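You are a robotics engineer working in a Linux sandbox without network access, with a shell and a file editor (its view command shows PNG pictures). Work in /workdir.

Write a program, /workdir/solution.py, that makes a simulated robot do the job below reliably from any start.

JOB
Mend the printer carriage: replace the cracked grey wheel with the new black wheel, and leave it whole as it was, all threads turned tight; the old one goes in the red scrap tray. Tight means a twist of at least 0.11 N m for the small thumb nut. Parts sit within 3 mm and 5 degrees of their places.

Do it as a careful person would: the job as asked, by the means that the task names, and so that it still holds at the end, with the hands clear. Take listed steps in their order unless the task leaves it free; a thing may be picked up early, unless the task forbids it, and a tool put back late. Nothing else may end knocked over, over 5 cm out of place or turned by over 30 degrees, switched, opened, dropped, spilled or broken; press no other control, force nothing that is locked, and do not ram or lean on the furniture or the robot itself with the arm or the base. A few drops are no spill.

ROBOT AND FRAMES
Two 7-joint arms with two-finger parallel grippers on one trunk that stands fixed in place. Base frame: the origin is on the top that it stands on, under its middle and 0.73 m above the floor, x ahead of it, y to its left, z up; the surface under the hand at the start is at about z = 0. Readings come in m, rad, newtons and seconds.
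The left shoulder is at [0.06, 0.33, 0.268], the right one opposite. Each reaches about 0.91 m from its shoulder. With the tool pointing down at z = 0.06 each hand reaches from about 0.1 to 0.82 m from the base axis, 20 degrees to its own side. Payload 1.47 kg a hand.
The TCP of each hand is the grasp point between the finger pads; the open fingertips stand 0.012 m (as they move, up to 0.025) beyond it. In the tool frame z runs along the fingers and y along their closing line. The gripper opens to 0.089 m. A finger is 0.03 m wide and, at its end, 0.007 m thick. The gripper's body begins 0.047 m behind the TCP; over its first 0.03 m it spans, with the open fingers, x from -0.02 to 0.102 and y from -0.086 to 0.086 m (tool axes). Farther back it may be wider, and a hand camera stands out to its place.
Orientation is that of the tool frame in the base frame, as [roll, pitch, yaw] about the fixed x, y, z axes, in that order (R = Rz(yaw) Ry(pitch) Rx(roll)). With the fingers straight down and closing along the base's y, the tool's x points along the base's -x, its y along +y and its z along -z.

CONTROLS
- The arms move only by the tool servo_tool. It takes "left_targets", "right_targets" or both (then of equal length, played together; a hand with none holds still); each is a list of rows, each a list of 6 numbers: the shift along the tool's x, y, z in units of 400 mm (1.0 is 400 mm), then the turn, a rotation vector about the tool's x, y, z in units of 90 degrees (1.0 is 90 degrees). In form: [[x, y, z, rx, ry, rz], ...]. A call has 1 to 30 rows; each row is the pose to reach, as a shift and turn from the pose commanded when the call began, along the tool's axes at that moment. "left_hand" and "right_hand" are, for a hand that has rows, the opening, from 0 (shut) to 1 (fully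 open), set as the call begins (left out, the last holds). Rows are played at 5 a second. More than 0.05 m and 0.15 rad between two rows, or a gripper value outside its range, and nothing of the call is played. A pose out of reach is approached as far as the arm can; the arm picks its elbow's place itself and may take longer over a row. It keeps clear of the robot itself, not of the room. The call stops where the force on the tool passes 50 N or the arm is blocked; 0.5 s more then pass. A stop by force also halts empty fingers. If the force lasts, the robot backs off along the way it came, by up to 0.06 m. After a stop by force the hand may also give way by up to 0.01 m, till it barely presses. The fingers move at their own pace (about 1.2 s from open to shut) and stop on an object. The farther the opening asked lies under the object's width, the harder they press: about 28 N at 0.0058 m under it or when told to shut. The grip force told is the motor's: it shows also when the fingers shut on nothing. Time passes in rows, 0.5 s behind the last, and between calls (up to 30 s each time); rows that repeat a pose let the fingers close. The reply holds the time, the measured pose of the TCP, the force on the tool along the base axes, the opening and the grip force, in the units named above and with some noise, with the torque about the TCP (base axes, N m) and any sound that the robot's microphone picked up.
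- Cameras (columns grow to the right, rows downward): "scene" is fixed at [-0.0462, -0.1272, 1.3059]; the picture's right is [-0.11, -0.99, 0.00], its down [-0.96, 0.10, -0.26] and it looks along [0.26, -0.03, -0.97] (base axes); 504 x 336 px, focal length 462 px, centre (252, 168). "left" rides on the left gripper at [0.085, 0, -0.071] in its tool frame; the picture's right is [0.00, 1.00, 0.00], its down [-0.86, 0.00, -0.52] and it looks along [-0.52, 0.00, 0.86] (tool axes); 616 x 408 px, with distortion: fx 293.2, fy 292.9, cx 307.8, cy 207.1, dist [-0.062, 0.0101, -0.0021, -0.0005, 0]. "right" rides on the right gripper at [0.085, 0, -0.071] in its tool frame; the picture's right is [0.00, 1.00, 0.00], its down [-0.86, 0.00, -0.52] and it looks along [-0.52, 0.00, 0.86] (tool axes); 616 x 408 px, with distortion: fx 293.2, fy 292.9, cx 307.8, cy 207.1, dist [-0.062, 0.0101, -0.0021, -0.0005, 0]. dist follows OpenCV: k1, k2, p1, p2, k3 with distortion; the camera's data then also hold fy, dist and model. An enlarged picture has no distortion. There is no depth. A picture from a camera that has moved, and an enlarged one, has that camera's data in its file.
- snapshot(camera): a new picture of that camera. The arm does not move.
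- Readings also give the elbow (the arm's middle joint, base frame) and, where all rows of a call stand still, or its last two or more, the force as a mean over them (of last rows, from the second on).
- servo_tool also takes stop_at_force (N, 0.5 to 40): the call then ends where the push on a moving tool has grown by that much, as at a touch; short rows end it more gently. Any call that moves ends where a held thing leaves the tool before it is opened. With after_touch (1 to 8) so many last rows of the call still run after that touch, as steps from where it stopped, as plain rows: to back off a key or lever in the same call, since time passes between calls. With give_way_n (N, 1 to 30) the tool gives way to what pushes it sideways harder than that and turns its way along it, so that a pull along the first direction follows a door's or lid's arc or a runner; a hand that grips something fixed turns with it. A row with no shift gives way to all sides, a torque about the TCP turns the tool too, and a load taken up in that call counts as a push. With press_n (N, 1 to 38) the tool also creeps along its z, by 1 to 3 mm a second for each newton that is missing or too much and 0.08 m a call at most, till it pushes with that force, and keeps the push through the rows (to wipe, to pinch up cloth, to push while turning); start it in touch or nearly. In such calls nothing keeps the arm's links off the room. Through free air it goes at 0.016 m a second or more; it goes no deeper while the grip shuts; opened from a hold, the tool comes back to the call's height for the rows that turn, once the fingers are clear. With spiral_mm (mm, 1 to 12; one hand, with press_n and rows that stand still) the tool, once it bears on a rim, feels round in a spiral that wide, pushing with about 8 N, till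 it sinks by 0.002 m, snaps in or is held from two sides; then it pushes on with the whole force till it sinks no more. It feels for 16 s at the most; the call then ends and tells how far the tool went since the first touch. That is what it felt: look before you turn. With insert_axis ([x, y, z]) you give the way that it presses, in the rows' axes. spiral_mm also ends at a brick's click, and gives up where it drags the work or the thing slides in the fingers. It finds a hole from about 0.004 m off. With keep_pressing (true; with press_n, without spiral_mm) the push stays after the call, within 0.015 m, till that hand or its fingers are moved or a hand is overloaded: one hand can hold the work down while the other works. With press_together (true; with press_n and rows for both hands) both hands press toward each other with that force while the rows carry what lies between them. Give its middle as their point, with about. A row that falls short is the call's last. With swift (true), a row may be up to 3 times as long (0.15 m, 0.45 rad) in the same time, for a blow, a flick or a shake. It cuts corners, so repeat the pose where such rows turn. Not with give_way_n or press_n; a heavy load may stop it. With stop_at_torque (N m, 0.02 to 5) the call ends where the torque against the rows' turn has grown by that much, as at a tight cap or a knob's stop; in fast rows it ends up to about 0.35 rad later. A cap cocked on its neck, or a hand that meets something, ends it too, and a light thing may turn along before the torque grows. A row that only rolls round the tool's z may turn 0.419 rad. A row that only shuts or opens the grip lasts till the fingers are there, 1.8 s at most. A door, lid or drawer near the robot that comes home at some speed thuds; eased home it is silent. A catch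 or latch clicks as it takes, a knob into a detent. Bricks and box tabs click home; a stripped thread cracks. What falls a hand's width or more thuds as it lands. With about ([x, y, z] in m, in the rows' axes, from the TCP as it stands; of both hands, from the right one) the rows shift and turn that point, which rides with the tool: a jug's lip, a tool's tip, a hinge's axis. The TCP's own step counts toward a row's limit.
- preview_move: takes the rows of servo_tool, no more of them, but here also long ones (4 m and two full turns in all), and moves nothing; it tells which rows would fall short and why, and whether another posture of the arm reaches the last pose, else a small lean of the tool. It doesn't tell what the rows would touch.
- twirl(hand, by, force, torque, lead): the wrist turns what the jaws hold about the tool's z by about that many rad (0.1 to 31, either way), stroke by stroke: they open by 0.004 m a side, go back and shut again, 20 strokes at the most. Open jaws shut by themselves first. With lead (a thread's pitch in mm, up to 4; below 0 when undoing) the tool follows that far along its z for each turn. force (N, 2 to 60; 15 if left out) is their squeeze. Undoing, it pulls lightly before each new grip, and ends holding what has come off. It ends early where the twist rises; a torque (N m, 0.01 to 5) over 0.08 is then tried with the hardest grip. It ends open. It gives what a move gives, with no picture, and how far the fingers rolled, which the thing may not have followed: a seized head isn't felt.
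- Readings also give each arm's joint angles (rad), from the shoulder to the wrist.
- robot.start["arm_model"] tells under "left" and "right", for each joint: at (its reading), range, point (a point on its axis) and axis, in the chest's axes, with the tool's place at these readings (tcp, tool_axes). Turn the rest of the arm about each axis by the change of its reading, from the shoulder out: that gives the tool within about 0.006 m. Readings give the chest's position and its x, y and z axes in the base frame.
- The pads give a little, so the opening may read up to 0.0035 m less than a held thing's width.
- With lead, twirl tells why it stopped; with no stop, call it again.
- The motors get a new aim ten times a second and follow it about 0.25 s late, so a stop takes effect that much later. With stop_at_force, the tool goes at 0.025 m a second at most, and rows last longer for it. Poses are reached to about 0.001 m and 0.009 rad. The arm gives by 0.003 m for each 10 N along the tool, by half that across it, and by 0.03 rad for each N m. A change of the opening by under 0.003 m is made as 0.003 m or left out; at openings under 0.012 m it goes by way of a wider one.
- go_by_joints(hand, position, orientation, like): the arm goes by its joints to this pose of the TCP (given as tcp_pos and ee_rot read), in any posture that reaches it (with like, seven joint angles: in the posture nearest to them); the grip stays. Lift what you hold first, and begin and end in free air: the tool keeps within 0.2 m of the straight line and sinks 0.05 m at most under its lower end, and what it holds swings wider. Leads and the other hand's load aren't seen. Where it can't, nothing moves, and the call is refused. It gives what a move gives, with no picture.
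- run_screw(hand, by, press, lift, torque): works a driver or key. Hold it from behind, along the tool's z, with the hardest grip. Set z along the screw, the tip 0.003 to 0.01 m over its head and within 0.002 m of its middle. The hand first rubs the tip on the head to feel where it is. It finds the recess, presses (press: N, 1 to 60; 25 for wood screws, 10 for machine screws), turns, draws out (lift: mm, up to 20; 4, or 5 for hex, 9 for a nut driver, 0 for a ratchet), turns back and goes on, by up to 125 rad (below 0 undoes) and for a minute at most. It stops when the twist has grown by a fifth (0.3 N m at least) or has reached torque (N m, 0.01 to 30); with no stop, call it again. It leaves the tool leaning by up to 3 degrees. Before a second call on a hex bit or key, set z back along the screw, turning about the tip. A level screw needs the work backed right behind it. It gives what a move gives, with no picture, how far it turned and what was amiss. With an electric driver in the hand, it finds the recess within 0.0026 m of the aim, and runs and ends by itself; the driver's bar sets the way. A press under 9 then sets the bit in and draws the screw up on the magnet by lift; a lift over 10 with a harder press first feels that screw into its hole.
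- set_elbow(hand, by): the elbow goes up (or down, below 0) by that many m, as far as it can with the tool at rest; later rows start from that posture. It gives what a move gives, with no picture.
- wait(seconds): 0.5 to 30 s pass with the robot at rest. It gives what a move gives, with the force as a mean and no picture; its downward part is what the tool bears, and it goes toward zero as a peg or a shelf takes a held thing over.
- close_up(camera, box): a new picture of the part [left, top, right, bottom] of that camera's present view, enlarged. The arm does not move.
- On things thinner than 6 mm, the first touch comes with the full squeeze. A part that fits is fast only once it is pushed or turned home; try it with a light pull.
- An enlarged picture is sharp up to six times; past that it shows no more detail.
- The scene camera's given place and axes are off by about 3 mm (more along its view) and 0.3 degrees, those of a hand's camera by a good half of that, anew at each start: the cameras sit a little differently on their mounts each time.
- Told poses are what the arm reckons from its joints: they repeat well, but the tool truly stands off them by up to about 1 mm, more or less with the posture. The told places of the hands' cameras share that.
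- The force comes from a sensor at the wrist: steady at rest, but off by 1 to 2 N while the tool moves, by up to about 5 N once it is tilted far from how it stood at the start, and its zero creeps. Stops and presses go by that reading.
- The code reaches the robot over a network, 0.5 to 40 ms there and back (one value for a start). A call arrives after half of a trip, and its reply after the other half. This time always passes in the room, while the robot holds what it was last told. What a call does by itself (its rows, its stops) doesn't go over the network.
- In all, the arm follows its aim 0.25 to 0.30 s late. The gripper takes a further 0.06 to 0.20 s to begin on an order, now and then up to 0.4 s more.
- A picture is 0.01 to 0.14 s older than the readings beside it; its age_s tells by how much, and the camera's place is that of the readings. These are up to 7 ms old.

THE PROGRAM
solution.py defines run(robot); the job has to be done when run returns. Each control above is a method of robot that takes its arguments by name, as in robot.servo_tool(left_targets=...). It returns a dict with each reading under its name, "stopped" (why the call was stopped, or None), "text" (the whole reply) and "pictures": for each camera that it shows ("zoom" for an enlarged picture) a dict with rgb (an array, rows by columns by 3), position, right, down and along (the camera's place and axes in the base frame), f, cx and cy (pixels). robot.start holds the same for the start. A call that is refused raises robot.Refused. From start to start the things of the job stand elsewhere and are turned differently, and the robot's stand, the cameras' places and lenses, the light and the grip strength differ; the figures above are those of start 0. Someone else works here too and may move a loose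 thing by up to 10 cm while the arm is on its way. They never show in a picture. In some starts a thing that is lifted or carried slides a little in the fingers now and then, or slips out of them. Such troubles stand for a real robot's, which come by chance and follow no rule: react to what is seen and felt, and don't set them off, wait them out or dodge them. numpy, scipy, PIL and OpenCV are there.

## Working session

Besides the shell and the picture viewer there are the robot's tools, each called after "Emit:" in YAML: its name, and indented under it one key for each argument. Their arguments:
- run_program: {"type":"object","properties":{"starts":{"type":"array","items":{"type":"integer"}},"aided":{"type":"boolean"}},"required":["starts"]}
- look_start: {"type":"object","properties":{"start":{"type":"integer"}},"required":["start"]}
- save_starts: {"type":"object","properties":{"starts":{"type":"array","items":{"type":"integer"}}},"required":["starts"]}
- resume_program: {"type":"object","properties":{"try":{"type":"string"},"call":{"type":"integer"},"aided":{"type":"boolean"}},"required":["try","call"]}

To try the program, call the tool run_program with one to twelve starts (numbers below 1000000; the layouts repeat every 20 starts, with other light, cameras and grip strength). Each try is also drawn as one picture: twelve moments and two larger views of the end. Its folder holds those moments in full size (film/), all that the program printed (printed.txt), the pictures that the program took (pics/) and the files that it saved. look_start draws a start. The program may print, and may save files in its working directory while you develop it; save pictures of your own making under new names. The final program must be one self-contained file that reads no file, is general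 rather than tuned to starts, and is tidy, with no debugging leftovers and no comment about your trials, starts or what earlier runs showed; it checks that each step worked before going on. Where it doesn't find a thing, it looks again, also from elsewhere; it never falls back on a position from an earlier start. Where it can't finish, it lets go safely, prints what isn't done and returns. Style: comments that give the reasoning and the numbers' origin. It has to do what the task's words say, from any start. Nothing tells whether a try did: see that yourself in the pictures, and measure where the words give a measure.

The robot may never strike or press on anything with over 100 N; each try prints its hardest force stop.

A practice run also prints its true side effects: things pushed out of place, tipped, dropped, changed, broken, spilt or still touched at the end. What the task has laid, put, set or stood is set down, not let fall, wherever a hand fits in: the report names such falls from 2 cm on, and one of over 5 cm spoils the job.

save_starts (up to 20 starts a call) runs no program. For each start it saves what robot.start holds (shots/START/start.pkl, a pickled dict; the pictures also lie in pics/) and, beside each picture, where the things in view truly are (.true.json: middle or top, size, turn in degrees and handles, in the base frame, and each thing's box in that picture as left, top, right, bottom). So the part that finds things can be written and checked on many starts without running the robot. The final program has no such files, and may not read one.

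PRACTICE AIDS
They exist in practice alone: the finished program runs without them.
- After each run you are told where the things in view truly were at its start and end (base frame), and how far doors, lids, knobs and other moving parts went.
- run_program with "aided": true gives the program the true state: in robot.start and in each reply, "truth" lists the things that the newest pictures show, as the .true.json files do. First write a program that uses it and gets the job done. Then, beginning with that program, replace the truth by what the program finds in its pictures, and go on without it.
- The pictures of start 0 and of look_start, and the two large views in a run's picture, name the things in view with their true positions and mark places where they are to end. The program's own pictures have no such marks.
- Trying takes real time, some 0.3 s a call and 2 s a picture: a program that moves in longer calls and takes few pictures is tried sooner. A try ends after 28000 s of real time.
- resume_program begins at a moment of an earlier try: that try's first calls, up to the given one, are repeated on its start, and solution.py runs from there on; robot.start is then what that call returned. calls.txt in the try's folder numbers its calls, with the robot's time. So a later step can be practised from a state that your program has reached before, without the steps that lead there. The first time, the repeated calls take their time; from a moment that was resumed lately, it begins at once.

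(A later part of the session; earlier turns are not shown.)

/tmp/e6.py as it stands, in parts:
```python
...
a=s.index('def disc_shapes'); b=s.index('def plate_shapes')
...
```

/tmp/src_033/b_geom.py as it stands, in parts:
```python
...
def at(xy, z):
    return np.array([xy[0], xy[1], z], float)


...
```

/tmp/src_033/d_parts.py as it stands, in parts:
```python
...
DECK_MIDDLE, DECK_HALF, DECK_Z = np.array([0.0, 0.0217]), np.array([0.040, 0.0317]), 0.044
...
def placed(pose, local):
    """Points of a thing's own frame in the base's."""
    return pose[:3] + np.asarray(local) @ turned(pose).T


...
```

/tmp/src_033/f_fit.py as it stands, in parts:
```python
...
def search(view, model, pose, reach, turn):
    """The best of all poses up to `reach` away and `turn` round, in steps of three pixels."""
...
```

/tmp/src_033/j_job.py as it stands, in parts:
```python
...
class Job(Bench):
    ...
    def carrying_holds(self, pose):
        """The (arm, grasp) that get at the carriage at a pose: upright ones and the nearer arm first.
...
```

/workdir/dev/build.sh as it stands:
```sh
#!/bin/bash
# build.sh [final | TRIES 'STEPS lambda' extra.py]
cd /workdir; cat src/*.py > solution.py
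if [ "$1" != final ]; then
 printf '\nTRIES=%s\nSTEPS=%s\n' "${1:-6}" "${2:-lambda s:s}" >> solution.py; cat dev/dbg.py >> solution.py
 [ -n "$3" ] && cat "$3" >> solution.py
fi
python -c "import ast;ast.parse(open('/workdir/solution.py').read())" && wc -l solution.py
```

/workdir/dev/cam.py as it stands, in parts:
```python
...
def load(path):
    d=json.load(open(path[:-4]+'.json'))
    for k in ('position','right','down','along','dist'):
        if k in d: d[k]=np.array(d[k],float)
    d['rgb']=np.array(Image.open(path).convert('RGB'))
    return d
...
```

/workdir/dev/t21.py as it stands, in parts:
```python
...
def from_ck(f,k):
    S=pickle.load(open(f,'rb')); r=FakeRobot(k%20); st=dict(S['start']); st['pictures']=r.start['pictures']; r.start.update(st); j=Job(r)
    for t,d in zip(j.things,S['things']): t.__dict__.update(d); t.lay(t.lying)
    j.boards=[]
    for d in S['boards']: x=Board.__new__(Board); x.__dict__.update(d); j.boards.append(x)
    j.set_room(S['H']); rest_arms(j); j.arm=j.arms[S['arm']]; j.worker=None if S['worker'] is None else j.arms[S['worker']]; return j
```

```bash
cd /workdir && sed -n 283,337p src/j_job.py; cat src/g_arm.py
```

```text
        if not any(plan.roomy for plan in plans):
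            self.make_room()
            plans = self.plans(swing)
        planned = self.carriage.pose
        for plan in plans:
            worker, holder = plan.worker, plan.worker.other
            self.employ(worker)
            self.calibrate()
            holder.grip(FULL_OPEN)
            if worker.rest() and holder.jump([stops[::-1] + [plan.before] for stops in holder.stops_above(plan.before)]):
                break
            holder.rest()  # it may have got half way, in a posture that suits no other work
        else:
            raise Cramped("no hand has a clear way to hold the carriage")
        self.holding, self.worker = plan, worker
        self.over_nut(self.nuts[0], 0.0)
        if not same_place(self.carriage.pose, planned, 0.008, 0.08):
            raise Stuck("the carriage was moved")
        self.home = self.carriage.pose if self.home is None else self.home
        position, frame, width = hold_pose(self.carriage.pose, plan.side, plan.slope)
        holder.settle(backed_off(position, frame), frame, stop_at_force=8)
        holder.settle(position, frame, stop_at_force=6)
        holder.grip(width - SQUEEZE)
        if not -0.004 < holder.width - width < 0.003:
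            raise Stuck("the fingers didn't shut on the deck")

    def let_go(self):
        """Brings the hands clear: empty jaws open and draw back, and a hand at the deck goes to rest."""
        arm, holder = self.arm, self.holding and self.holding.worker.other
        if holder:
            holder.grip(FULL_OPEN)
        if arm.load is self.carriage:
            arm.feel_down(0.008)
            pose, arm.load = arm.load_pose(), None
            self.carriage.pose = upright_pose(pose, arm.table_z, pose[5])
        if arm.position[2] < CARRY_Z - 0.01:
            if not arm.load and arm.width < FULL_OPEN - 0.002:
                arm.grip(arm.width + 0.012 if arm.width > 0.04 else max(arm.width, 0.034))
            arm.shift(-0.02 * arm.frame[:, 2])
            arm.move(at(arm.position, max(arm.position[2], CARRY_Z)))
        if holder:
            holder.other.rest()
            holder.move(*holder.kinematics.forward(self.holding.before)[:2], step=0.012)
            self.holding = None
            self.employ(holder.other)

    # ---- nuts

    def over_nut(self, nut, roll):
        """The pose for wrenching a nut, `roll` from the middle of the room that the holding hand leaves."""
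        def poses():
            yaw = self.carriage.pose[5] + self.holding.yaws[nut.stud] - roll
            return [(self.on_stud(nut)[:3] + GRIP_RISE * UP, tool_frame(yaw))]

        return self.approach(self.carriage, poses, NUT_OPEN)

# ----------------------------------------------------------------------------
# An arm with its hand and camera
# ----------------------------------------------------------------------------

ROLL_LIMIT = 2.8  # joint 7 ends at 3.05 rad, and the arm swings its elbow before it gets there
LEAST_GAP = 0.004
SQUEEZE = 0.006   # an opening this far under a thing's width gives the full 28 N
CARRY_Z = 0.145   # with the TCP this high, a held part passes 0.02 m over the nuts
HIGH_Z = 0.36     # and from here, a move by the joints that sinks 0.05 m still clears the leaflets
OPEN_MIDDLE = np.array([0.31, 0.0, 0.0])  # halfway between the robot and the leaflets, and between the arms


class Stuck(Exception):
    """A step can't be done as planned."""


class Cramped(Stuck):
    """A hand has no room for a move. Nothing was touched, but the same move would fail again."""


class Arm:
    def __init__(self, robot, name, readings):
        self.robot, self.name, self.readings = robot, name, readings  # both arms share the readings
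        self.kinematics = Kinematics(robot.start, name)
        self.side = 1 if name == "left" else -1
        self.rest_joints = self.kinematics.inverse(at((0.33, 0.49 * self.side), HIGH_Z), tool_frame(self.side * np.pi / 2))
        self.other = self.room = None
        self.load = self.grasp = None  # the thing it holds, and that thing's origin and axes in the tool frame
        self.span = 0.0                # how wide that thing is between the jaws
        self.barred = []               # tool poses that seemed clear, but to which there was no way
        self.mount_error, self.table_z, self.calibrated = np.zeros(6), 0.0, False
        self.lens = View(robot.start["pictures"][name], self.position, self.frame, ())
        self.aim = self.position, self.frame  # the commanded pose, which rows count from

    position = property(lambda self: np.array(self.readings[self.name + "_tcp_pos"], float))
    frame = property(lambda self: Rotation.from_euler("xyz", self.readings[self.name + "_ee_rot"]).as_matrix())
    joints = property(lambda self: np.array(self.readings[self.name + "_joint angles"], float))
    width = property(lambda self: float(self.readings[self.name + "_width"]))
    doubt = property(lambda self: 0.0 if self.calibrated else MOUNT_DOUBT)

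    def call(self, control, **arguments):
        try:
            reply = getattr(self.robot, control)(**arguments)
        except self.robot.Refused as refusal:
            raise Stuck(f"the robot refused a move: {refusal}") from None
        self.readings.update(reply)
        return reply

    def aimed(self, position, frame, stopped):
        """Keeps track of the commanded pose.

        The joints move in steps, which scatter the tool by 0.3 mm round its aim; making up for each reading would
        double that. So a reading only pulls the reckoned aim a little, unless it is far off or the call was stopped.
        """
        shift, turn = self.position - position, Rotation.from_matrix(self.frame @ frame.T).as_rotvec()
        share = 1.0 if stopped or np.linalg.norm(shift) > 0.0015 or np.linalg.norm(turn) > 0.02 else 0.3
        self.aim = position + share * shift, rot(share * turn) @ frame

    # ---- camera

    def view(self, picture, past_load):
        hiders = list(hand_shape(round(self.width, 3))[0][:6])
        if not past_load:  # of the hand, only the fingers come between the camera and its load, and they are 0.012 m thick
            hiders = [((-0.016, y, -0.03), (0.016, y + 0.012, 0.025)) for y in (self.width / 2, -self.width / 2 - 0.012)]
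        elif self.load:
            origin, axes = self.grasp
            for corners in (origin + self.load.corners() @ axes.T).reshape(-1, 8, 3):
                hiders.append((corners.min(0) - 0.002, corners.max(0) + 0.002))
        return View(picture, self.position, self.frame, hiders).mounted(self.mount_error)

    def snapshot(self):
        return self.view(self.call("snapshot", camera=self.name)["pictures"][self.name], True)

    def close_up(self, model, pose, margin, past_load=True):
        """An enlarged picture of where a model's outline should be, and `margin` m round it."""
        lens, local = self.lens, (placed(pose, model.outline[:, 0]) - self.position) @ self.frame
        points = lens.position + local @ lens.frame.T
        pixels, size = lens.project(points), np.array([lens.width, lens.height])
        pad = margin * lens.focal[0] / np.linalg.norm(points - lens.origin, axis=1).min()
        # Past six times the picture gets no sharper.
        half = size / 2 * np.clip(((np.ptp(pixels, axis=0) + 2 * pad) / size).max(), 1 / 6, 1)
        middle = np.clip((pixels.min(0) + pixels.max(0)) / 2, half, size - half)
        box = [int(round(edge)) for edge in (*(middle - half), *(middle + half))]
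        return self.view(self.call("close_up", camera=self.name, box=box)["pictures"]["zoom"], past_load)

    # ---- plain moves

    def rows(self, steps, width=None, **options):
        """Plays rows of (shift in m, turn in rad), in the tool's axes. Tells whether the call was stopped."""
        options[self.name + "_targets"] = (np.array(steps, float) / ([0.4] * 3 + [np.pi / 2] * 3)).tolist()
        if width is not None:
            options[self.name + "_hand"] = float(np.clip(width / FULL_OPEN, 0, 1))
        stopped, (position, frame) = bool(self.call("servo_tool", **options)["stopped"]), self.aim
        if np.any(steps):
            self.aimed(position + frame @ steps[-1][:3], frame @ rot(steps[-1][3:]), stopped)
        # A held thing keeps the jaws within 0.0035 m of its width; empty jaws go on to the opening asked.
        if self.load and self.width < self.span - 0.0045:
            thing, self.load = self.load, None
            thing.last_seen = self.position[:2]
            raise Stuck(f"the {thing.name} slipped out of the fingers")
        return stopped

    def grip(self, width):
        self.rows([np.zeros(6)], width)

    def bearing(self):
        """The upward force on the tool, as a mean at rest."""
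        self.rows([np.zeros(6)] * 3)
        return self.readings.get(self.name + "_mean force", self.readings[self.name + "_wrist_force"])[2]

    def follow(self, poses, width=None, **options):
        """Plays poses as rows, twenty to a call so that no call turns the tool by half a turn."""
        for first in range(0, len(poses), 20):
            position, frame = self.aim
            steps = [np.r_[(p - position) @ frame, Rotation.from_matrix(frame.T @ f).as_rotvec()]
                     for p, f in poses[first:first + 20]]
            if self.rows(steps, width, **options):
                return True
        return False

    def move(self, position, frame=None, width=None, step=0.03, **options):
        """A short straight move that has to go through."""
        frame = self.aim[1] if frame is None else frame
        if self.follow(line(*self.aim, position, frame, step), width, **options):
            raise Stuck(f"the {self.name} hand met something")

    def shift(self, by, **options):
        self.move(self.aim[0] + by, **options)

    def settle(self, position, frame, width=None, **options):
        """Goes to a pose, and again if it is off by more than the joints' steps account for."""
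        for _ in range(3):
            self.move(position, frame, width, **options)
            off, turn = np.linalg.norm(self.position - position), np.abs(self.frame - frame).max()
            if off < 0.0008 and turn < 0.009:
                return
        if off > 0.003 or turn > 0.05:  # to keep clear of itself, the robot stops short without calling it a stop
            self.barred.append((position, frame))
            raise Cramped(f"the {self.name} hand falls short of its aim")

    def feel_down(self, depth, force=4.0):
        """Goes down till it touches, and tells whether it did. At 6 mm a second, the late stop adds about 5 N."""
        here, frame = self.aim
        return self.follow(line(here, frame, here - depth * UP, frame, 0.0012), stop_at_force=force)

    def feel_in(self):
        """Works the load onto a stud that it bears on, from up to 0.003 m off. Tells how low the load got."""
        self.rows([np.zeros(6)] * 3, press_n=8, spiral_mm=3)
        height, self.aim = self.load_pose()[2], (self.position, self.frame)
        self.shift(0.0003 * max(self.bearing(), 0) * UP)  # the arm gives that much for each newton that it still pushes with
        return height

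    def roll(self, angle, width=None, sink=0.0, lead=0.0, step=0.4, **options):
        """Sets the jaws, gives them 0.6 s, and rolls; the tool goes down by `sink` first, and then by `lead` a rad."""
        angles = np.linspace(0, angle, int(np.ceil(abs(angle) / step)) + 1)[1:]
        waiting = [np.zeros(6)] * (0 if width is None else 3) + [[0, 0, sink, 0, 0, 0]] * (sink != 0)
        return self.rows(waiting + [[0, 0, sink + lead * a, 0, 0, a] for a in angles], width, **options)

    def twirl(self, by, force, torque):
        """Turns the nut between the jaws by one short stroke, with the hardest grip if it is stiff."""
        reply = self.call("twirl", hand=self.name, by=by, force=force, torque=torque, lead=float(np.copysign(1000 * PITCH, by)))
        self.aim = self.position, self.frame
        return reply["text"]

    def load_pose(self, grasp=None):
        origin, axes = grasp or self.grasp
        axes = self.frame @ axes
        lean = swing(UP, axes[:, 2])
        return np.r_[self.position + self.frame @ origin, lean[:2], yaw_of(rot(lean).T @ axes)]

    def carry(self, thing, pose):
        """Notes that the hand holds a thing, and how."""
        self.load, self.grasp = thing, grasp_of(pose, self.position, self.frame)
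        thing.pose = thing.foot = None

    # ---- moves that are checked against the room

    def stance(self, joints=None, width=None):
        return Stance(self.kinematics, self.joints if joints is None else joints, self.width if width is None else width)

    def gap(self, joints, other, width=None, skip=()):
        stance = self.stance(joints, width)
        return min(self.room.gap(stance, skip), stance.gap_to_arm(other))

    def clear_poses(self, poses, width, skip=(), rise=0.045):
        """The tool poses that are clear, also up to `rise` farther back, with the other arm at rest; roomy and near ones first."""
        found, other = [], self.other.stance(self.other.rest_joints)
        for position, frame in poses:
            if any(np.linalg.norm(position - p) < 0.02 and frame[:, 2] @ f[:, 2] > np.cos(0.12) for p, f in self.barred):
                continue
            joints, gap = None, 0.02
            for back in np.linspace(0, rise, int(np.ceil(rise / 0.045)) + 1):
                joints = self.kinematics.inverse(position - back * frame[:, 2], frame, joints)
                gap = -1 if joints is None or abs(joints[6]) > ROLL_LIMIT else min(gap, self.gap(joints, other, width, skip))
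                if gap < LEAST_GAP:
                    break
            else:
                found.append((gap - 0.001 * abs(joints[6] - self.joints[6]) - 0.0005 * abs(joints[6]), (position, frame)))
        return [pose for _, pose in sorted(found, key=lambda item: -item[0])]

    def path_gap(self, poses, joints, other, width, skip=()):
        least = np.inf
        for position, frame in poses:
            ahead = self.kinematics.inverse(position, frame, joints)
            if ahead is None or abs(ahead[6] - joints[6]) > 1.0 or abs(ahead[6]) > max(3.0, abs(joints[6]) + 0.02):
                return -1.0
            joints, least = ahead, min(least, self.gap(ahead, other, width, skip))
            if least < 0:
                break
        return least

    def way_to(self, position, frame, width, skip):
        """Up, across and down: at the lowest level that keeps 0.012 m clear, else the clearest way, else None."""
        (here, facing), other, best = self.aim, self.other.stance(), (0.001, None)
        goal = self.kinematics.inverse(position, frame, self.joints)
        if goal is None or self.gap(goal, other, width, skip) < 0.001:
            return None
        # A way that begins or ends in a tight spot can't be asked to be any clearer than that.
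        enough = min(0.012, *(self.gap(joints, other, width, skip) - 0.001 for joints in (self.joints, goal)))
        far = np.linalg.norm((position - here)[:2]) > 0.02
        low = max(here[2], position[2], CARRY_Z if far else 0.0)
        levels = [low] + [z for z in (0.2, 0.26, 0.34) if z > low + 0.01]
        # A detour leads round the mast and the arm's own column; a slant leads out from under a shoulder.
        kinds = (False, 0.0), (True, 0.0), (False, 0.04), (False, 0.09)
        for (detour, slant), level, long_way in itertools.product(kinds, levels, (False, True)):
            top, to_top = (at(end + slant * toward_middle(end), level) for end in (here, position))
            stops = [(here, facing), (top, facing), (to_top, frame), (position, frame)]
            if detour:
                stops.insert(2, (at((OPEN_MIDDLE[0], (here[1] + position[1]) / 2), level), facing))
            legs = [line(*a, *b, 0.035, long_way and b[1] is not a[1]) for a, b in zip(stops, stops[1:])
                    if np.linalg.norm(a[0] - b[0]) > 0.002 or a[1] is not b[1]]
            gap = self.path_gap(sum(legs, []), self.joints, other, width, skip)
            if gap > best[0]:
                best = (gap, legs)
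                if gap >= enough:
                    break
        return best[1]

    def travel(self, goals, width=None, skip=()):
        """Goes to the first of the tool poses that has a clear way. Tells whether there was one."""
        width = None if self.load else width
        for position, frame in goals:
            if self.position[2] > 0.3 and np.linalg.norm((position - self.position)[:2]) > 0.15:
                # Over long ways the servo lets the elbow stray, so come in by the joints.
                over = self.kinematics.inverse(at(position, HIGH_Z), frame)
                self.jump([] if over is None else [[over]])
            legs = self.way_to(position, frame, max(self.width, width or 0), skip)
            if legs is None:
                continue
            for leg in legs:
                careful = {"stop_at_force": 8} if leg[-1][0][2] < 0.12 else {}
                if self.follow(leg, width, **careful):
                    raise Stuck(f"the {self.name} hand met something on its way")
            return True
        return False

    def hover(self, xy, z, yaws=ALL_ROUND):
        """Goes where its camera looks down on a place: right over it if there is room, else beside it or higher."""
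        def goals():
            for level, beside in itertools.product((z, (z + HIGH_Z) / 2, HIGH_Z), (0.0, 0.08, -0.05)):
                poses = [(at(xy, level) - beside * frame[:, 0], frame) for frame in map(tool_frame, yaws)]
                yield from self.clear_poses(poses, FULL_OPEN, rise=0.0)[:2]

        return self.travel(goals(), FULL_OPEN)

    def jump(self, ways):
        """Goes by the joints along the clearest of the ways (lists of joint angles). Tells whether it got there."""
        other = self.other.stance()
        now = self.gap(self.joints, other)

        def clearance(way):
            gaps = np.array([self.gap(a + (b - a) * k, other) for a, b in zip([self.joints, *way], way)
                             for k in np.linspace(0, 1, int(np.abs(b - a).max() / 0.08) + 2)[1:]])
            # The elbow may have strayed close to the mast; a way out of there only has to get no tighter.
            leaving = np.logical_and.accumulate((now - 0.001 < gaps) & (gaps < 0.002))
            return gaps[min(leaving.sum(), len(gaps) - 1):].min()

        gaps = [min(clearance(way), 0.03) for way in ways]
        if max(gaps, default=0) < 0.002:
            return False
        for joints in ways[int(np.argmax(gaps))]:
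            position, frame = self.kinematics.forward(joints)[:2]
            try:
                stopped = self.call("go_by_joints", hand=self.name, position=position.tolist(), like=joints.tolist(),
                                    orientation=Rotation.from_matrix(frame).as_euler("xyz").tolist())["stopped"]
            except Stuck:  # close to the other arm, the robot's own planner may find no way
                return False
            self.aimed(position, frame, stopped)
            if stopped:
                raise Stuck(f"the {self.name} arm met something on its way")
        return True

    def stops_above(self, joints):
        """Lists of postures that may lie between a low posture and the rest posture."""
        position, frame = self.kinematics.forward(joints)[:2]
        lifted = [self.kinematics.inverse(at(position, z) - back * frame[:, 2], frame, joints)
                  for z in (0.2, 0.33) for back in (0.0, 0.06) if z > position[2]]
        lifted = [[j] for j in lifted if j is not None and abs(j[6] - joints[6]) < 1.0]
        middle = self.kinematics.inverse(at((0.33, 0.2 * self.side), HIGH_Z + 0.05), tool_frame(self.side * np.pi / 2))
        return lifted + [[]] + [stops + [middle] for stops in lifted + [[]]]

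    def rest(self):
        """Goes to its own side, high up: by the joints, if need be after a first leg by rows. Tells whether it is there."""
        def jump():
            return self.jump([stops + [self.rest_joints] for stops in self.stops_above(self.joints)])

        if np.abs(self.joints - self.rest_joints).max() < 0.15 or jump():
            return True
        here, frame = self.aim
        aside = [at(here + k * (self.kinematics.forward(self.rest_joints)[0] - here), z) for k in (0.6, 0.3, 0) for z in (0.29, 0.22)]
        return any(self.travel([(position, frame)]) and jump() for position in aside)


def toward_middle(position):
    """The level direction to the open middle; it fades within 0.1 m of there."""
    way = OPEN_MIDDLE - at(position, 0)
    return way / max(np.linalg.norm(way), 0.1)


def swing(a, b):
    """The shortest turn from one direction to another."""
    axis = np.cross(a, b)
    return axis * np.arctan2(np.linalg.norm(axis), a @ b) / max(np.linalg.norm(axis), 1e-9)


def line(position, frame, to_position, to_frame, step, long_way=False):
    """Poses along a straight move, `step` m and 0.13 rad apart at most; `long_way` rolls the other way round."""
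    lean = swing(frame[:, 2], to_frame[:, 2])
    roll = yaw_of((rot(lean) @ frame).T @ to_frame)
    if long_way:
        roll -= np.copysign(2 * np.pi, roll)
    count = max(np.linalg.norm(to_position - position) / step, np.hypot(np.linalg.norm(lean), roll) / 0.13, 1)
    return [(position + (to_position - position) * k, rot(lean * k) @ frame @ rot_z(roll * k))
            for k in np.linspace(0, 1, int(np.ceil(count)) + 1)[1:]]
```

```bash
cd /workdir && cat dev/nr.py; python dev/nr.py 033 2>&1 | cut -c1-200 | head -60
```

```text
"""per nut: spiral?, z at the start and the end of the run, seen foot, twirls"""
import glob,re,sys
for f in sorted(sum((glob.glob(f'/workdir/runs/{a}*/log.txt') for a in sys.argv[1:]),[])):
    Ls=open(f).read().split('\n'); row=[]
    for i,l in enumerate(Ls):
        g=re.search(r'> screw_down +thumb nut (\d)',l)
        if not g: continue
        sp=any('mm=3' in m for m in Ls[i-6:i]); Z=[]; tq=0
        for m in Ls[i:]:
            if '> let_go' in m: break
            if ' P ' in m: Z.append(float(re.search(r' P \S+,(\S+) ',m)[1])); tq+='torque grew' in m
        seen=[m for m in Ls[i:i+400]]; k=next((k for k,m in enumerate(seen) if '> see_on_stud' in m),None)
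        ft=[re.search(r'fit \S+,(\S+) ',m)[1] for m in seen[k:k+8] if '| ' in m and ' fit ' in m][-1:] if k else ''
        row.append(f"n{g[1]}{'S' if sp else ' '} {Z[0]:.0f}>{Z[-1]:.1f}{'q' if tq else '-'} {''.join(ft)}")
    print(f[14:25],' | '.join(row))
033_start46 n1  109>104.5q 76.9 | n2S 106>96.4- 77.7 | n3  109>104.1q 77.8
033_start51 n1  109>104.0q 76.9 | n2  110>104.4q 77.0 | n3  109>104.3q 77.1
033_start60 n1  109>104.0q 76.8 | n2  108>104.1q 76.5 | n3S 109>104.3q 76.8
033_start61 n1S 103>99.6q 78.1 | n2S 104>99.9q 77.8 | n3  109>103.6q 76.2
033_start62 n1  109>104.0q 76.5 | n2S 105>101.2q 79.0 | n2  106>104.3q 75.1 | n3  110>105.0q 76.7
033_start63 n1S 105>101.1q 79.2 | n2  109>104.3q 76.9 | n3  111>106.2q 77.5
033_start65 n1S 109>104.1q 77.2 | n2  109>103.9q 77.2 | n3S 104>94.3- 80.0 | n3  108>104.7q 76.7
033_start67 n1  109>104.1q 76.9 | n2  109>103.1q 77.8 | n3  108>103.9q 76.5
033_start69 n1S 106>101.1q 77.5 | n2  108>103.3q 75.7 | n3  109>103.3q 76.4
033_start76 n1  109>104.5q 77.3 | n2S 105>101.0q 78.9 | n3S 103>94.9- 76.6
033_start77 n1  109>104.1q 76.9 | n2  109>102.4q 77.0 | n3  109>103.9q 76.6
033_start78 n1S 109>104.3q 78.0 | n2S 107>101.0q 77.2 | n3  109>104.7q 77.7
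```

```bash
cd /workdir && for s in 61 46 76 78; do grep -n "mm=3" runs/033_start$s/log.txt | cut -c1-60; done; python - <<'E'
import re
for s in (61,46,78):
    L=open(f'/workdir/runs/033_start{s}/log.txt').read().split('\n')
    for i,l in enumerate(L):
        if 'mm=3' in l and any('screw_down' in m for m in L[i:i+8]):
            print('-----',s)
            for m in L[i-3:i+8]: print(m[:330])
            break
E
```

```text
610:318 571 1364|   # se r n=8 mm=3 n=3 P 210.9,-28.2,82.0 6
792:386 659 1541|   # se r n=8 mm=3 n=3 P 210.8,-29.8,103.5 
916:446 794 2166|   # se r n=8 mm=3 n=3 P 167.4,-32.9,105.2 
742:359 665 1816|   # se l n=8 mm=3 n=3 P 280.1,-121.1,81.1 
1014:482 879 2346|   # se l n=8 mm=3 n=3 P 332.9,-122.7,107.
771:377 682 1923|   # se l n=8 mm=3 n=3 P 269.9,129.3,91.9 2
968:468 853 2344|   # se l n=8 mm=3 n=3 P 303.8,137.3,104.9 
1091:527 986 3015|   # se l n=8 mm=3 n=3 P 350.7,134.8,104.1
818:399 681 1627|   # se l n=8 mm=3 n=3 P 276.1,-114.2,107.8
921:451 809 2040|   # se l n=8 mm=3 n=3 P 306.9,-77.0,107.0 
----- 61
383 638 1440|    = True
384 640 1441|   # se r force=6 n=1 P 212.1,-29.3,117.7 72 F -0.8,-1.8,0.7 T 0.0 w 0.0219  |J 0.60,-0.31,0.51,2.67,0.22,0.76,-0.32
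385 642 1446|   # se r force=4.0 n=9 P 211.8,-29.0,113.1 72 F -1.0,-1.9,1.2 T 0.01 w 0.0219 stopped in row 7 (right hand): the force on the tool changed by as much as was asked; the commanded pose now lies on the row's line, as far along as the tool got |J 0.60,-0.29,0.52,2.67,0.22,0.74,-0.32
386 659 1541|   # se r n=8 mm=3 n=3 P 210.8,-29.8,103.5 72 F -0.5,-2.2,8.2 T 0.01 w 0.0216 the right tool went since the first touch: [-0.0011, -0.0017, -0.0091] |J 0.60,-0.27,0.53,2.68,0.20,0.71,-0.31
387 660 1549|   # se r n=3 P 210.8,-29.8,103.5 72 F 0.4,-2.9,8.5 T 0.02 w 0.0216  |J 0.60,-0.27,0.53,2.68,0.20,0.71,-0.31
388 660 1554|   # se r n=1 P 210.6,-30.0,103.5 72 F 0.9,-0.8,4.0 T 0.02 w 0.0216  |J 0.60,-0.27,0.53,2.68,0.21,0.71,-0.30
388 660 1554|  > screw_down  thumb nut 1
388 660 1554|   > run_nut  thumb nut 1 34.6991 0.0004
389 664 1572|    # se r hand=0.225 n=12 P 209.8,-31.6,102.8 -106 F -2.4,-4.0,7.8 T 0.03 w 0.0216  |J 0.10,-0.43,1.04,2.66,0.53,0.80,2.55
390 668 1577|    # se r hand=0.315 n=18 P 209.6,-31.7,101.6 -145 F -0.9,-2.0,0.9 T 0.01 w 0.0275  |J 0.96,-0.23,0.15,2.69,0.06,0.70,-2.69
391 673 1599|    # se r hand=0.225 n=18 P 209.3,-31.5,100.5 -107 F -0.5,-1.5,2.2 T 0.03 w 0.0213  |J 0.11,-0.42,1.03,2.67,0.53,0.78,2.57
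----- 46
479 859 2235|   # se l force=6 n=1 P 330.7,-121.7,117.7 -50 F -1.1,-0.4,-0.6 T -0.01 w 0.0215  |J 1.29,0.32,-0.27,1.98,0.11,0.85,0.07
480 860 2236|   # se l force=6 n=1 P 330.7,-121.8,118.0 -50 F -1.1,-0.2,-0.7 T -0.01 w 0.0215  |J 1.29,0.32,-0.28,1.97,0.11,0.85,0.07
481 862 2240|   # se l force=4.0 n=9 P 330.8,-122.3,114.0 -50 F -1.0,-0.2,-0.6 T -0.01 w 0.0215 stopped in row 6 (left hand): the force on the tool changed by as much as was asked; the commanded pose now lies on the row's line, as far along as the tool got |J 1.29,0.33,-0.27,1.98,0.12,0.84,0.07
482 879 2346|   # se l n=8 mm=3 n=3 P 332.9,-122.7,107.2 -51 F -1.5,0.3,7.1 T 0.0 w 0.0215 the left tool went since the first touch: [0.0016, -0.0001, -0.0028] |J 1.24,0.34,-0.23,1.98,0.11,0.82,0.06
483 880 2354|   # se l n=3 P 332.9,-122.8,107.2 -51 F -3.7,0.2,7.6 T -0.02 w 0.0215  |J 1.24,0.34,-0.23,1.98,0.11,0.82,0.06
484 881 2359|   # se l n=1 P 332.8,-122.8,107.2 -51 F -3.0,-0.4,4.3 T -0.03 w 0.0215  |J 1.24,0.34,-0.23,1.98,0.10,0.82,0.06
484 881 2359|  > screw_down  thumb nut 2
484 881 2359|   > run_nut  thumb nut 2 34.6991 0.0004
485 885 2382|    # se l hand=0.225 n=12 P 333.9,-121.9,106.5 145 F -1.6,-0.9,3.9 T 0.01 w 0.0215  |J 0.82,0.34,0.22,1.98,-0.10,0.82,-2.66
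486 890 2389|    # se l hand=0.315 n=18 P 334.5,-120.4,103.2 106 F -0.7,0.1,-0.3 T -0.01 w 0.0275  |J 1.60,0.41,-0.62,1.97,0.31,0.85,2.66
487 894 2412|    # se l hand=0.225 n=18 P 334.5,-119.9,103.1 145 F -1.7,0.4,3.0 T 0.0 w 0.0215  |J 0.81,0.35,0.23,1.99,-0.11,0.81,-2.66
----- 78
396 676 1611|    = True
397 677 1612|   # se l force=6 n=1 P 276.6,-113.4,118.1 -56 F 0.7,-0.8,-0.5 T 0.0 w 0.0219  |J 1.45,0.23,-0.35,2.11,0.12,0.81,0.05
398 679 1616|   # se l force=4.0 n=9 P 276.1,-113.5,113.8 -56 F 0.2,-0.3,0.3 T 0.0 w 0.0219 stopped in row 7 (left hand): the force on the tool changed by as much as was asked; the commanded pose now lies on the row's line, as far along as the tool got |J 1.45,0.24,-0.35,2.11,0.12,0.81,0.05
399 681 1627|   # se l n=8 mm=3 n=3 P 276.1,-114.2,107.8 -56 F -0.8,0.9,4.8 T -0.01 w 0.0219 the left tool went since the first touch: [0.0001, -0.0001, -0.006] stopped in row 3 (left hand): it sank and bears again, or is held from two sides; the commanded pose is now the measured one |J 1.44,0.25,-0.34,2.12,0.13,0.79,0.04
400 682 1632|   # se l n=3 P 276.1,-114.2,107.8 -56 F -0.2,-0.7,0.5 T 0.0 w 0.0219  |J 1.44,0.25,-0.34,2.12,0.13,0.79,0.04
401 683 1635|   # se l n=1 P 276.1,-114.2,107.8 -56 F -0.1,-0.6,0.3 T 0.0 w 0.0219  |J 1.44,0.25,-0.34,2.12,0.13,0.79,0.04
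402 684 1637|  # se l hand=0.382 n=1 P 276.1,-114.2,107.7 -56 F -0.0,-0.6,0.3 T 0.01 w 0.0335  |J 1.44,0.25,-0.34,2.12,0.13,0.79,0.04
403 685 1637|  # se l force=8 n=1 P 275.3,-113.4,109.8 -56 F -0.1,-0.5,0.5 T -0.01 w 0.0335  |J 1.45,0.24,-0.34,2.12,0.12,0.79,0.06
403 685 1637|  > screw_down  thumb nut 1
403 685 1637|   > run_nut  thumb nut 1 34.6991 0.0004
404 688 1652|    # se l hand=0.225 n=12 P 274.9,-113.4,109.4 140 F -1.3,-1.2,2.8 T 0.02 w 0.0219  |J 1.09,0.23,0.03,2.12,-0.00,0.79,-2.72
```

```bash
cd /workdir && cat dev/lg.py | head -40; grep -n "Mishap" runs/033_start76/log.txt | cut -c1-150 | head -30
```

```text
"""lg.py run start [from to] [-v]: compact log view"""
import sys,glob,re
a=[x for x in sys.argv[1:] if not x.startswith('-')]; fl=''.join(x for x in sys.argv[1:] if x.startswith('-'))
f=glob.glob(f'/workdir/runs/{int(a[0]):03d}_start{a[1]}/log.txt')[0]
lo,hi=(int(a[2]),int(a[3])) if len(a)>2 else (0,10**9)
for l in open(f):
    m=re.match(r'(\d+) (\d+) (\d+)\|( *)(.*)',l)
    if not m: print(l.rstrip()); continue
    n,t,r,ind,x=m.groups()
    if not lo<=int(n)<=hi or x.startswith('~'): continue
    if 'v' not in fl and not (len(ind)<=1 and x.startswith('>') or x.startswith(('!!','shade','plans','calib'))): continue
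    if 'j' not in fl: x=x.split('|J')[0]
    if 't' not in fl and x.startswith('@'): continue
    if 'v' in fl and x.startswith(('> see ','= (','> come_down','> approach','> find ')) and 'a' not in fl: continue
    print(n if 'v' in fl else f'{n} {t} {r}',x[:230])
```

```bash
cd /workdir && cat src/h_plan.py && sed -n 262,284p src/j_job.py && cat dev/t21.py
```

```text
# ----------------------------------------------------------------------------
# Who holds, who turns, and from where
# ----------------------------------------------------------------------------

GRIP_RISE = TIP_ABOVE + tip_length(2 * NUT_RADIUS)  # the TCP over the underside of a nut that it holds
NUT_OPEN = 0.032
ROLLS = np.linspace(-ROLL_LIMIT, ROLL_LIMIT, 39)
WRENCH_ROLL = 0.6  # a nut goes from snug to tight in 0.2 rad, so three times that is room enough
SWING = 0.07       # running a nut swings the carriage about it, which takes the studs this far from its first middle


def rolled_stances(kinematics, place, seed=None):
    """The arm gripping a nut over a place, at each of the ROLLS of its last joint, in the order of tightening."""
    joints = kinematics.inverse(at(place, NUT_SEAT + GRIP_RISE), tool_frame(0), seed)
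    if joints is None:
        return []
    return [Stance(kinematics, np.r_[joints[:6], kinematics.roll_sense * roll], NUT_OPEN) for roll in ROLLS]


def free_stroke(gaps):
    """The first and the last of the ROLLS in the longest stretch that keeps 0.01 m clear."""
    labels, count = ndimage.label(np.array(gaps) > 0.01)
    if not count:
        return 0, 0
    return tuple(np.flatnonzero(labels == np.argmax(np.bincount(labels)[1:]) + 1)[[0, -1]])


def room_to_swing(arm, carriage, pose, swing):
    """Whether an arm has long strokes all round a pose, `swing` m from the carriage's middle."""
    middle, other = placed(pose, at(DECK_MIDDLE, 0)), arm.other.stance(arm.other.rest_joints)
    for angle in ALL_ROUND[::4]:
        stances = rolled_stances(arm.kinematics, middle + swing * rot_z(angle)[:, 0])
        first, last = free_stroke([min(arm.room.gap(stance, [carriage]), stance.gap_to_arm(other)) for stance in stances])
        if ROLLS[last] - ROLLS[first] < 2.5:
            return False
    return True


def hold_pose(pose, side, slope):
    """Where a hand pinches the deck's edges from one of its four sides, sloping down toward it, camera below.

    That way all of the hand stays behind its fingertips, and the other hand gets at every nut.
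    """
    inward = rot_z(side * np.pi / 2)[:2, 0]
    depth, width = abs(inward) @ DECK_HALF, 2 * abs(inward[::-1]) @ DECK_HALF
    # The pads' upper corners overlap the deck by 0.012 m, at its height.
    ahead = tip_length(width) * np.cos(slope) + 0.015 * np.sin(slope)
    below = tip_length(width) * np.sin(slope) - 0.015 * np.cos(slope)
    position = placed(pose, at(DECK_MIDDLE - inward * (depth - 0.012 + ahead), DECK_Z + 0.001 + below))
    return position, tool_frame(pose[5] + side * np.pi / 2 + np.pi, slope - np.pi / 2), width


def backed_off(position, frame):
    return position - 0.035 * frame[:, 2] + 0.02 * UP


def holding_stances(arm, carriage, pose):
    """(side, slope, stance, joints before it, clearance) for the postures in which an arm can hold the carriage."""
    room, kinematics = arm.room, arm.kinematics
    for side, slope in itertools.product(range(4), np.radians([42, 48])):
        position, frame, _ = hold_pose(pose, side, slope)
        if room.gap_to(position + hand_shape(FULL_OPEN)[1] @ frame.T, [carriage]).min() < LEAST_GAP:
            continue
        tried = []
        for swivel, flip in itertools.product((0.0, -0.8, 0.8), (0.0, -2.0, 2.0)):
            seed = kinematics.upright(position - 0.25 * frame[:, 2]) + [-swivel, 0, swivel, 0, flip, 0, 0]
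            joints = kinematics.inverse(position, frame, seed)
            if joints is None or any(np.abs(joints - known).max() < 0.25 for known in tried):
                continue
            tried.append(joints)
            before = kinematics.inverse(backed_off(position, frame), frame, joints)
            # With joint 6 near 0, joints 5 and 7 line up, and small moves would swing the wrist about.
            if before is None or np.abs([joints[[4, 6]], before[[4, 6]]]).max() > ROLL_LIMIT or joints[5] < 0.25:
                continue
            stance = Stance(kinematics, joints, FULL_OPEN)
            gap = min(room.gap(stance, [carriage]), room.gap(Stance(kinematics, before, FULL_OPEN), [carriage]))
            if gap >= LEAST_GAP:
                yield side, slope, stance, before, gap


def plan_holds(worker, carriage, pose, swing=0.0):
    """The ways for one arm to wrench each nut of the carriage at this pose while the other arm holds it.

    A roomy one has clearance to spare, and lets the carriage swing that far.
    """
    holds = list(holding_stances(worker.other, carriage, pose))
    over = [rolled_stances(worker.kinematics, placed(pose, at(xy, 0))) for xy in STUDS] if holds else [[]]
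    if not all(over):
        return []
    alone = [[worker.room.gap(stance, [carriage]) for stance in row] for row in over]
    stroke = min(np.diff(ROLLS[list(free_stroke(row))])[0] for row in alone)
    swings = room_to_swing(worker, carriage, pose, swing)
    window, plans = int(round(WRENCH_ROLL / (ROLLS[1] - ROLLS[0]))) + 1, []
    for side, slope, held, before, gap in holds if stroke > 1.5 else []:
        yaws = []
        # The links are only roughly known, and the arms pick their elbows' places, so keep the two well apart.
        links = min((cdist(row[0].centres, held.centres) - row[0].radii[:, None] - held.radii).min() for row in over)
        for row, free in zip(over, alone):
            if min(gap, links - 0.015) < LEAST_GAP:
                break
            # The turning hand's camera has to point away from the holding hand.
            gaps = [min(g, s.gap_to_arm(held)) if s.frame[:, 0] @ held.frame[:, 2] > 0 else -1 for s, g in zip(row, free)]
            worst = ndimage.minimum_filter1d(np.array(gaps, float), window, mode="constant", cval=-1)
            best = np.argmax(np.minimum(worst, 0.03) - 0.0005 * np.abs(ROLLS))
            gap = min(gap, worst[best])
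            yaws.append(yaw_of(row[best].frame) - pose[5])
        if len(yaws) == 3 and gap >= LEAST_GAP:
            merit = min(gap, 0.01) + 0.001 * stroke + 0.03 * min(links, 0.1)
            roomy = swings and gap > 0.006 and links > 0.028 and stroke > 2.5
            plans.append(SimpleNamespace(worker=worker, side=side, slope=slope, before=before, yaws=yaws,
                                         gap=gap, merit=merit, roomy=bool(roomy)))
    return plans


def nearby_poses(pose, step, turn_step):
    """Other poses for the carriage, up to four steps away and three round; the least change first.

    A step of 0.05 m toward the open middle of the bench counts half.
    """
    middle, poses = placed(pose, at(DECK_MIDDLE, 0)), []
    for i, j, k in itertools.product(range(-4, 5), range(-4, 5), range(-3, 4)):
        place, yaw = middle + step * np.array([i, j, 0]), pose[5] + k * turn_step
        change = np.hypot(i, j) + 0.7 * abs(k) + 10 * np.linalg.norm(at(place, 0) - OPEN_MIDDLE)
        poses.append((change, upright_pose(place - rot_z(yaw) @ at(DECK_MIDDLE, 0), pose[2], yaw)))
    return [pose for _, pose in sorted(poses, key=lambda item: item[0])][1:]

    def make_room(self, beside=None):
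        """Shifts the carriage to the nearest place that is as roomy as can be had, and clear of a thing beside it."""
        carriage, arms = self.carriage, [self.worker] if self.worker else self.arms

        def suits(pose):
            return any(plan.roomy or not swing for arm in arms for plan in plan_holds(arm, carriage, pose, swing))

        self.find(carriage)
        self.cramped.append(carriage.pose)
        poses = [pose for pose in self.free_poses() if not any(same_place(pose, tight, 0.04, 0.4) for tight in self.cramped)
                 and not (beside and beside.gap_to(placed(pose, carriage.corners(5))).min() < 0.04)]
        for swing in (SWING, 0.05, 0.0):
            open_poses = (pose for pose in poses if any(room_to_swing(arm, carriage, pose, swing) for arm in arms))
            if self.carry_to(itertools.islice(open_poses, 60), suits):
                return

    def hold(self, swing=0.0):
        """One hand pinches the deck: alone, the carriage spins at 0.05 N m, well under what a tight nut takes."""
        self.look_at_carriage()
        plans = self.plans(swing)
        if not any(plan.roomy for plan in plans):
            self.make_room()
exec(open('/workdir/dev/off.py').read())
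def from_ck(f,k):
    S=pickle.load(open(f,'rb')); r=FakeRobot(k%20); st=dict(S['start']); st['pictures']=r.start['pictures']; r.start.update(st); j=Job(r)
    for t,d in zip(j.things,S['things']): t.__dict__.update(d); t.lay(t.lying)
    j.boards=[]
    for d in S['boards']: x=Board.__new__(Board); x.__dict__.update(d); j.boards.append(x)
    j.set_room(S['H']); rest_arms(j); j.arm=j.arms[S['arm']]; j.worker=None if S['worker'] is None else j.arms[S['worker']]; return j
```

```bash
cd /workdir && python dev/lg.py 33 76 | cut -c1-170 | sed -n '1,200p' | awk 'NR>20' | head -90; ls runs/033_start76/*.pkl
```

```text
576 1113 3534 plans [ 0.407  0.192 -0.     0.     0.     2.382] []
576 1113 3536 plans [ 0.407  0.192 -0.     0.     0.     2.382] []
576 1113 3536 !! no hand has a clear way to hold the carriage
576 1113 3536 > let_go 
576 1113 3536 > make_room 
576 1113 3539 > tighten 
578 1118 3542 plans [ 0.407  0.192 -0.     0.     0.     2.379] []
578 1118 3545 plans [ 0.407  0.192 -0.     0.     0.     2.379] []
578 1118 3545 !! no hand has a clear way to hold the carriage
578 1118 3545 > let_go 
578 1118 3545 > survey 
613 1144 3572 > make_room 
613 1144 3574 > tighten 
617 1154 3583 plans [ 0.407  0.193 -0.     0.     0.     2.379] [('l', 3, 42, 7, 'R'), ('l', 2, 42, 10, ''), ('l', 3, 42, 7, ''), ('r', 3, 42, 7, ''), ('r', 2, 48, 4, '')
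689 1347 6034 !! the thumb nut 2 doesn't get tight
689 1347 6034 > let_go 
698 1364 6050 > tighten 
702 1369 6056 plans [ 0.408  0.191 -0.     0.     0.     2.384] [('l', 3, 42, 7, 'R'), ('l', 2, 42, 10, ''), ('l', 3, 42, 7, ''), ('r', 3, 42, 7, ''), ('r', 2, 48, 4, '')
753 1516 7732 !! the thumb nut 2 doesn't get tight
753 1516 7732 > let_go 
762 1533 7750 > tighten 
766 1539 7757 plans [ 0.408  0.191 -0.     0.     0.     2.386] [('l', 3, 42, 7, 'R'), ('l', 2, 42, 10, ''), ('r', 3, 42, 7, ''), ('l', 3, 42, 7, ''), ('r', 2, 48, 4, '')
849 1760 10341 > go_home 
853 1766 10346 !! the carriage isn't back in its place
853 1766 10346 > let_go 
853 1766 10346 > go_home 
855 1767 10348 !! the carriage isn't back in its place
855 1767 10348 > let_go 
855 1767 10348 > survey 
890 1791 10377 > go_home 
894 1800 10383 !! the carriage isn't back in its place
894 1800 10383 > let_go 
894 1800 10383 > go_home 
896 1802 10385 !! the carriage isn't back in its place
896 1802 10385 > let_go 
896 1802 10385 > go_home 
898 1804 10387 !! the carriage isn't back in its place
898 1804 10387 > let_go 
898 1804 10387 > survey 
933 1828 10413 > go_home 
937 1837 10419 !! the carriage isn't back in its place
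937 1837 10419 > let_go 
937 1837 10419 > go_home 
939 1838 10421 !! the carriage isn't back in its place
939 1838 10421 > let_go 
939 1838 10421 > go_home 
941 1840 10423 !! the carriage isn't back in its place
941 1840 10423 > let_go 
941 1840 10423 > go_home 
943 1842 10426 !! the carriage isn't back in its place
943 1842 10426 > let_go 
943 1842 10426 > let_go 
runs/033_start76/ck0.pkl
runs/033_start76/ck153.pkl
runs/033_start76/ck193.pkl
runs/033_start76/ck234.pkl
runs/033_start76/ck275.pkl
runs/033_start76/ck298.pkl
runs/033_start76/ck302.pkl
runs/033_start76/ck328.pkl
runs/033_start76/ck357.pkl
runs/033_start76/ck388.pkl
runs/033_start76/ck446.pkl
runs/033_start76/ck48.pkl
runs/033_start76/ck507.pkl
runs/033_start76/ck574.pkl
runs/033_start76/ck849.pkl
```

```bash
cd /workdir && cat > dev/dr.py <<'E'
"""dr.py RUN..: carriage pose at each checkpoint (middle x,y, yaw)"""
import sys,glob,pickle,re,numpy as np
exec(open('/workdir/dev/off.py').read())
for d in sorted(sum((glob.glob(f'/workdir/runs/{a}*') for a in sys.argv[1:]),[])):
    out=[];last=None
    for f in sorted(glob.glob(d+'/ck*.pkl'),key=lambda f:int(re.search(r'ck(\d+)',f)[1])):
        S=pickle.load(open(f,'rb')); p=[t for t in S['things'] if t.get('name')=='carriage']
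        p=p[0]['pose'] if p else S['things'][0]['pose']
        if p is None: continue
        m=placed(p,at(DECK_MIDDLE,0)); cur=np.r_[m[:2]*1000,np.degrees(p[5])]
        if last is None: out.append('(%d,%d,%d)'%tuple(cur))
        else:
            dd=np.linalg.norm(cur[:2]-last[:2]); da=(cur[2]-last[2]+180)%360-180
            out.append('%d/%+d'%(dd,da) if dd>3 or abs(da)>3 else '.')
        last=cur
    print(d[14:],' '.join(out))
E
python dev/dr.py 033 031 030 2>&1 | cut -c1-170
```

```text
030_start43 (353,-106,231) . . 2/+4 4/+7 6/+11 . . . . 10/-30 4/-7 7/-12 . 11/+27
030_start44 (253,-282,343)
030_start46 (353,-164,252) 72/+0 . . 6/+10 8/+13 . .
030_start47 (207,-71,304) . . . . 1/+4 . . . . 5/-10 . 5/-10 . 8/+13
030_start48 (293,-268,294) 149/-28 . . 8/+12 4/+7 . 1/+56 . . 3/-8 14/-24 . . 137/-18
030_start50 (203,-260,188) 111/-29 0/+3 . . 14/+22 . . . . 5/-8 7/-12 4/-10 . 107/+30
030_start57 (363,-107,236) 69/+0 . 12/+35 2/+4 10/+15 . . . . 15/-36 13/-20 6/-10 . 70/+11
030_start58 (299,-100,275) 103/+0 . 2/+6 . 8/+15 . 0/-28 . . 3/-9 4/-7 8/-12 . 96/+34
031_start44 (253,-282,343) 114/+0 . 4/+14 5/+7 5/+7 . . . . 2/-7 5/-9 . . 121/-10
031_start46 (353,-165,252)
031_start51 (167,2,270) 48/-28 . 5/+14 4/+8 . . . .
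031_start52 (385,-82,303) 52/+0 . 2/+3 5/+9 2/+4 . . . . 5/-13 5/-9 . . 44/+4
031_start53 (232,-58,314) . . . 10/+17 2/+4 . . . . 20/-58 9/-13 5/-8 1/+28 22/+28
031_start54 (144,-117,270) 67/+0 . 4/+11 4/+9 3/+4 . . . . 4/-9 4/-6 2/-3 . 56/-7
031_start55 (318,-156,255) 3/+0 . . . 5/+7 . . . . 11/-28 8/-16 . . 11/+33
031_start59 (309,-238,262) 49/+0 . 2/+7 8/+12 . . . 4/+1 . 3/-10 3/-6 . . 40/-4
033_start46 (353,-165,252) 73/+0 . . 7/+12 5/+7 . . . . 15/-41 70/+55 9/-14 114/+0 127/-23
033_start51 (167,2,270) 68/+0 . 5/+15 1/+4 10/+15 . . . . 12/-28 2/-4 2/-5 . 58/+1
033_start60 (313,-76,327) . . 1/+5 3/+2 28/+47 . . 3/+3 3/+0 8/-24 . 3/-2 . 36/-30
033_start61 (219,-6,310) 3/+0 . 3/+6 . 10/+17 . . . . 51/+24 53/+96 2/-4 . 56/-140
033_start62 (550,-40,168) . . . 2/+4 10/+19 . . . . 3/-13 39/+56 8/-9 . 34/-58
033_start63 (353,-107,231) . . 2/+8 3/+3 4/+7 . . . . 32/-122 . 3/-6 2/-28 35/+138
033_start65 (333,-175,310) . . 7/+18 8/+14 21/+35 . . 1/+4 . 11/-21 . 85/-71 . 73/+22
033_start67 (210,-69,304) . . 1/+5 1/+4 . . . . . 2/-7 3/-8 79/-11 . 73/+15
033_start69 (385,-106,199) 180/+28 . 4/+10 3/+4 18/+31 . . 3/+4 . 34/-104 4/-6 3/-6 . 170/+36
033_start76 (221,142,224) 50/+0 . 4/+13 12/+20 8/+14 . . . . 9/-22 39/+82 91/+163 3/+0
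033_start77 (367,-105,236) 74/+0 . 2/+4 4/+5 2/+4 . . . . 2/-6 2/-4 . . 71/-6
033_start78 (298,-98,275) . . . 2/+5 8/+14 . . . . 5/-11 28/+37 5/-8 . 21/-39
```

```bash
cd /workdir && dev/build.sh 9 'lambda s:s' && cat > dev/t40.py <<'E'
exec(open('/workdir/dev/t21.py').read())
j=from_ck('/workdir/runs/033_start76/ck849.pkl',76)
S=pickle.load(open('/workdir/runs/033_start76/ck849.pkl','rb')); print(S.keys())
j.home=S.get('home',S.get('job',{}).get('home') if isinstance(S.get('job'),dict) else None)
print('home',j.home,'now',j.carriage.pose)
for t in j.things: print(t.name,None if t.pose is None else np.round(t.pose,3))
for b in j.boards: print({k:(np.round(v,3) if isinstance(v,(float,np.ndarray)) else v) for k,v in b.__dict__.items() if k in('pose','size','half')})
h=j.carrying_holds(j.carriage.pose); print(len(h),[a.name for a,_ in h])
E
python dev/t40.py; grep -n "def draw" -A14 dev/off.py
```

```text
2410 solution.py
dict_keys(['start', 'things', 'arms', 'H', 'bare', 'boards', 'surveys', 'arm', 'worker', 'home', 'loose', 'tight', 'step', 'n'])
home [0.206 0.157 0.    0.    0.    3.916] now [ 0.409  0.19  -0.     0.     0.     2.387]
carriage [ 0.409  0.19  -0.     0.     0.     2.387]
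scrap tray [ 0.193 -0.049  0.     0.     0.     2.304]
black wheel None
grey wheel [ 0.194 -0.05   0.004  0.     0.    -2.053]
back plate None
thumb nut 1 None
thumb nut 2 None
thumb nut 3 None
{}
0 []
26:def draw(j,extra=(),s=5):
27-    H=j.room.heights; im=np.dstack([np.clip(255-H/0.3*255-(H>0)*40,0,255).astype(np.uint8)]*3); im=cv2.resize(im,None,fx=s,fy=s,interpolation=cv2.INTER_NEAREST)
28-    P=lambda p:(int((p[1]-MAP_LOW[1])/MAP_CELL*s),int((p[0]-MAP_LOW[0])/MAP_CELL*s))
29-    for t in j.things:
30-        if t.pose is not None: cv2.polylines(im,[cv2.convexHull(np.array([P(c) for c in placed(t.pose,t.corners())],np.int32))],True,(255,0,0) if t is j.tray else (255,140,0) if t is j.carriage else (0,0,200),1)
31-    for f in j.feet: cv2.circle(im,P(f),int(5.2*s),(0,150,0),1)
32-    cv2.circle(im,P((0,0)),int(5.2*s),(0,150,0),1)
33-    for p,c in extra: cv2.circle(im,P(p),2,c,-1)
34-    return np.ascontiguousarray(im[::-1,::-1])
35-R2={int(d.split('start')[1]):d for d in glob.glob('/workdir/runs/019_start*')}
36-def rest_arms(j):
37-    for a in j.arms:
38-        p,F=a.kinematics.forward(a.rest_joints)[:2]; a.readings[a.name+'_joint angles']=a.rest_joints; a.readings[a.name+'_tcp_pos']=p; a.readings[a.name+'_ee_rot']=Rotation.from_matrix(F).as_euler('xyz'); a.aim=(p,F)
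39-def sweeps2(d): return [[hview(f) for f in sorted(glob.glob(d+f'/pics/*_{h}.png'))[1:9]] for h in ('left','right')]
40-def job2(k):
```

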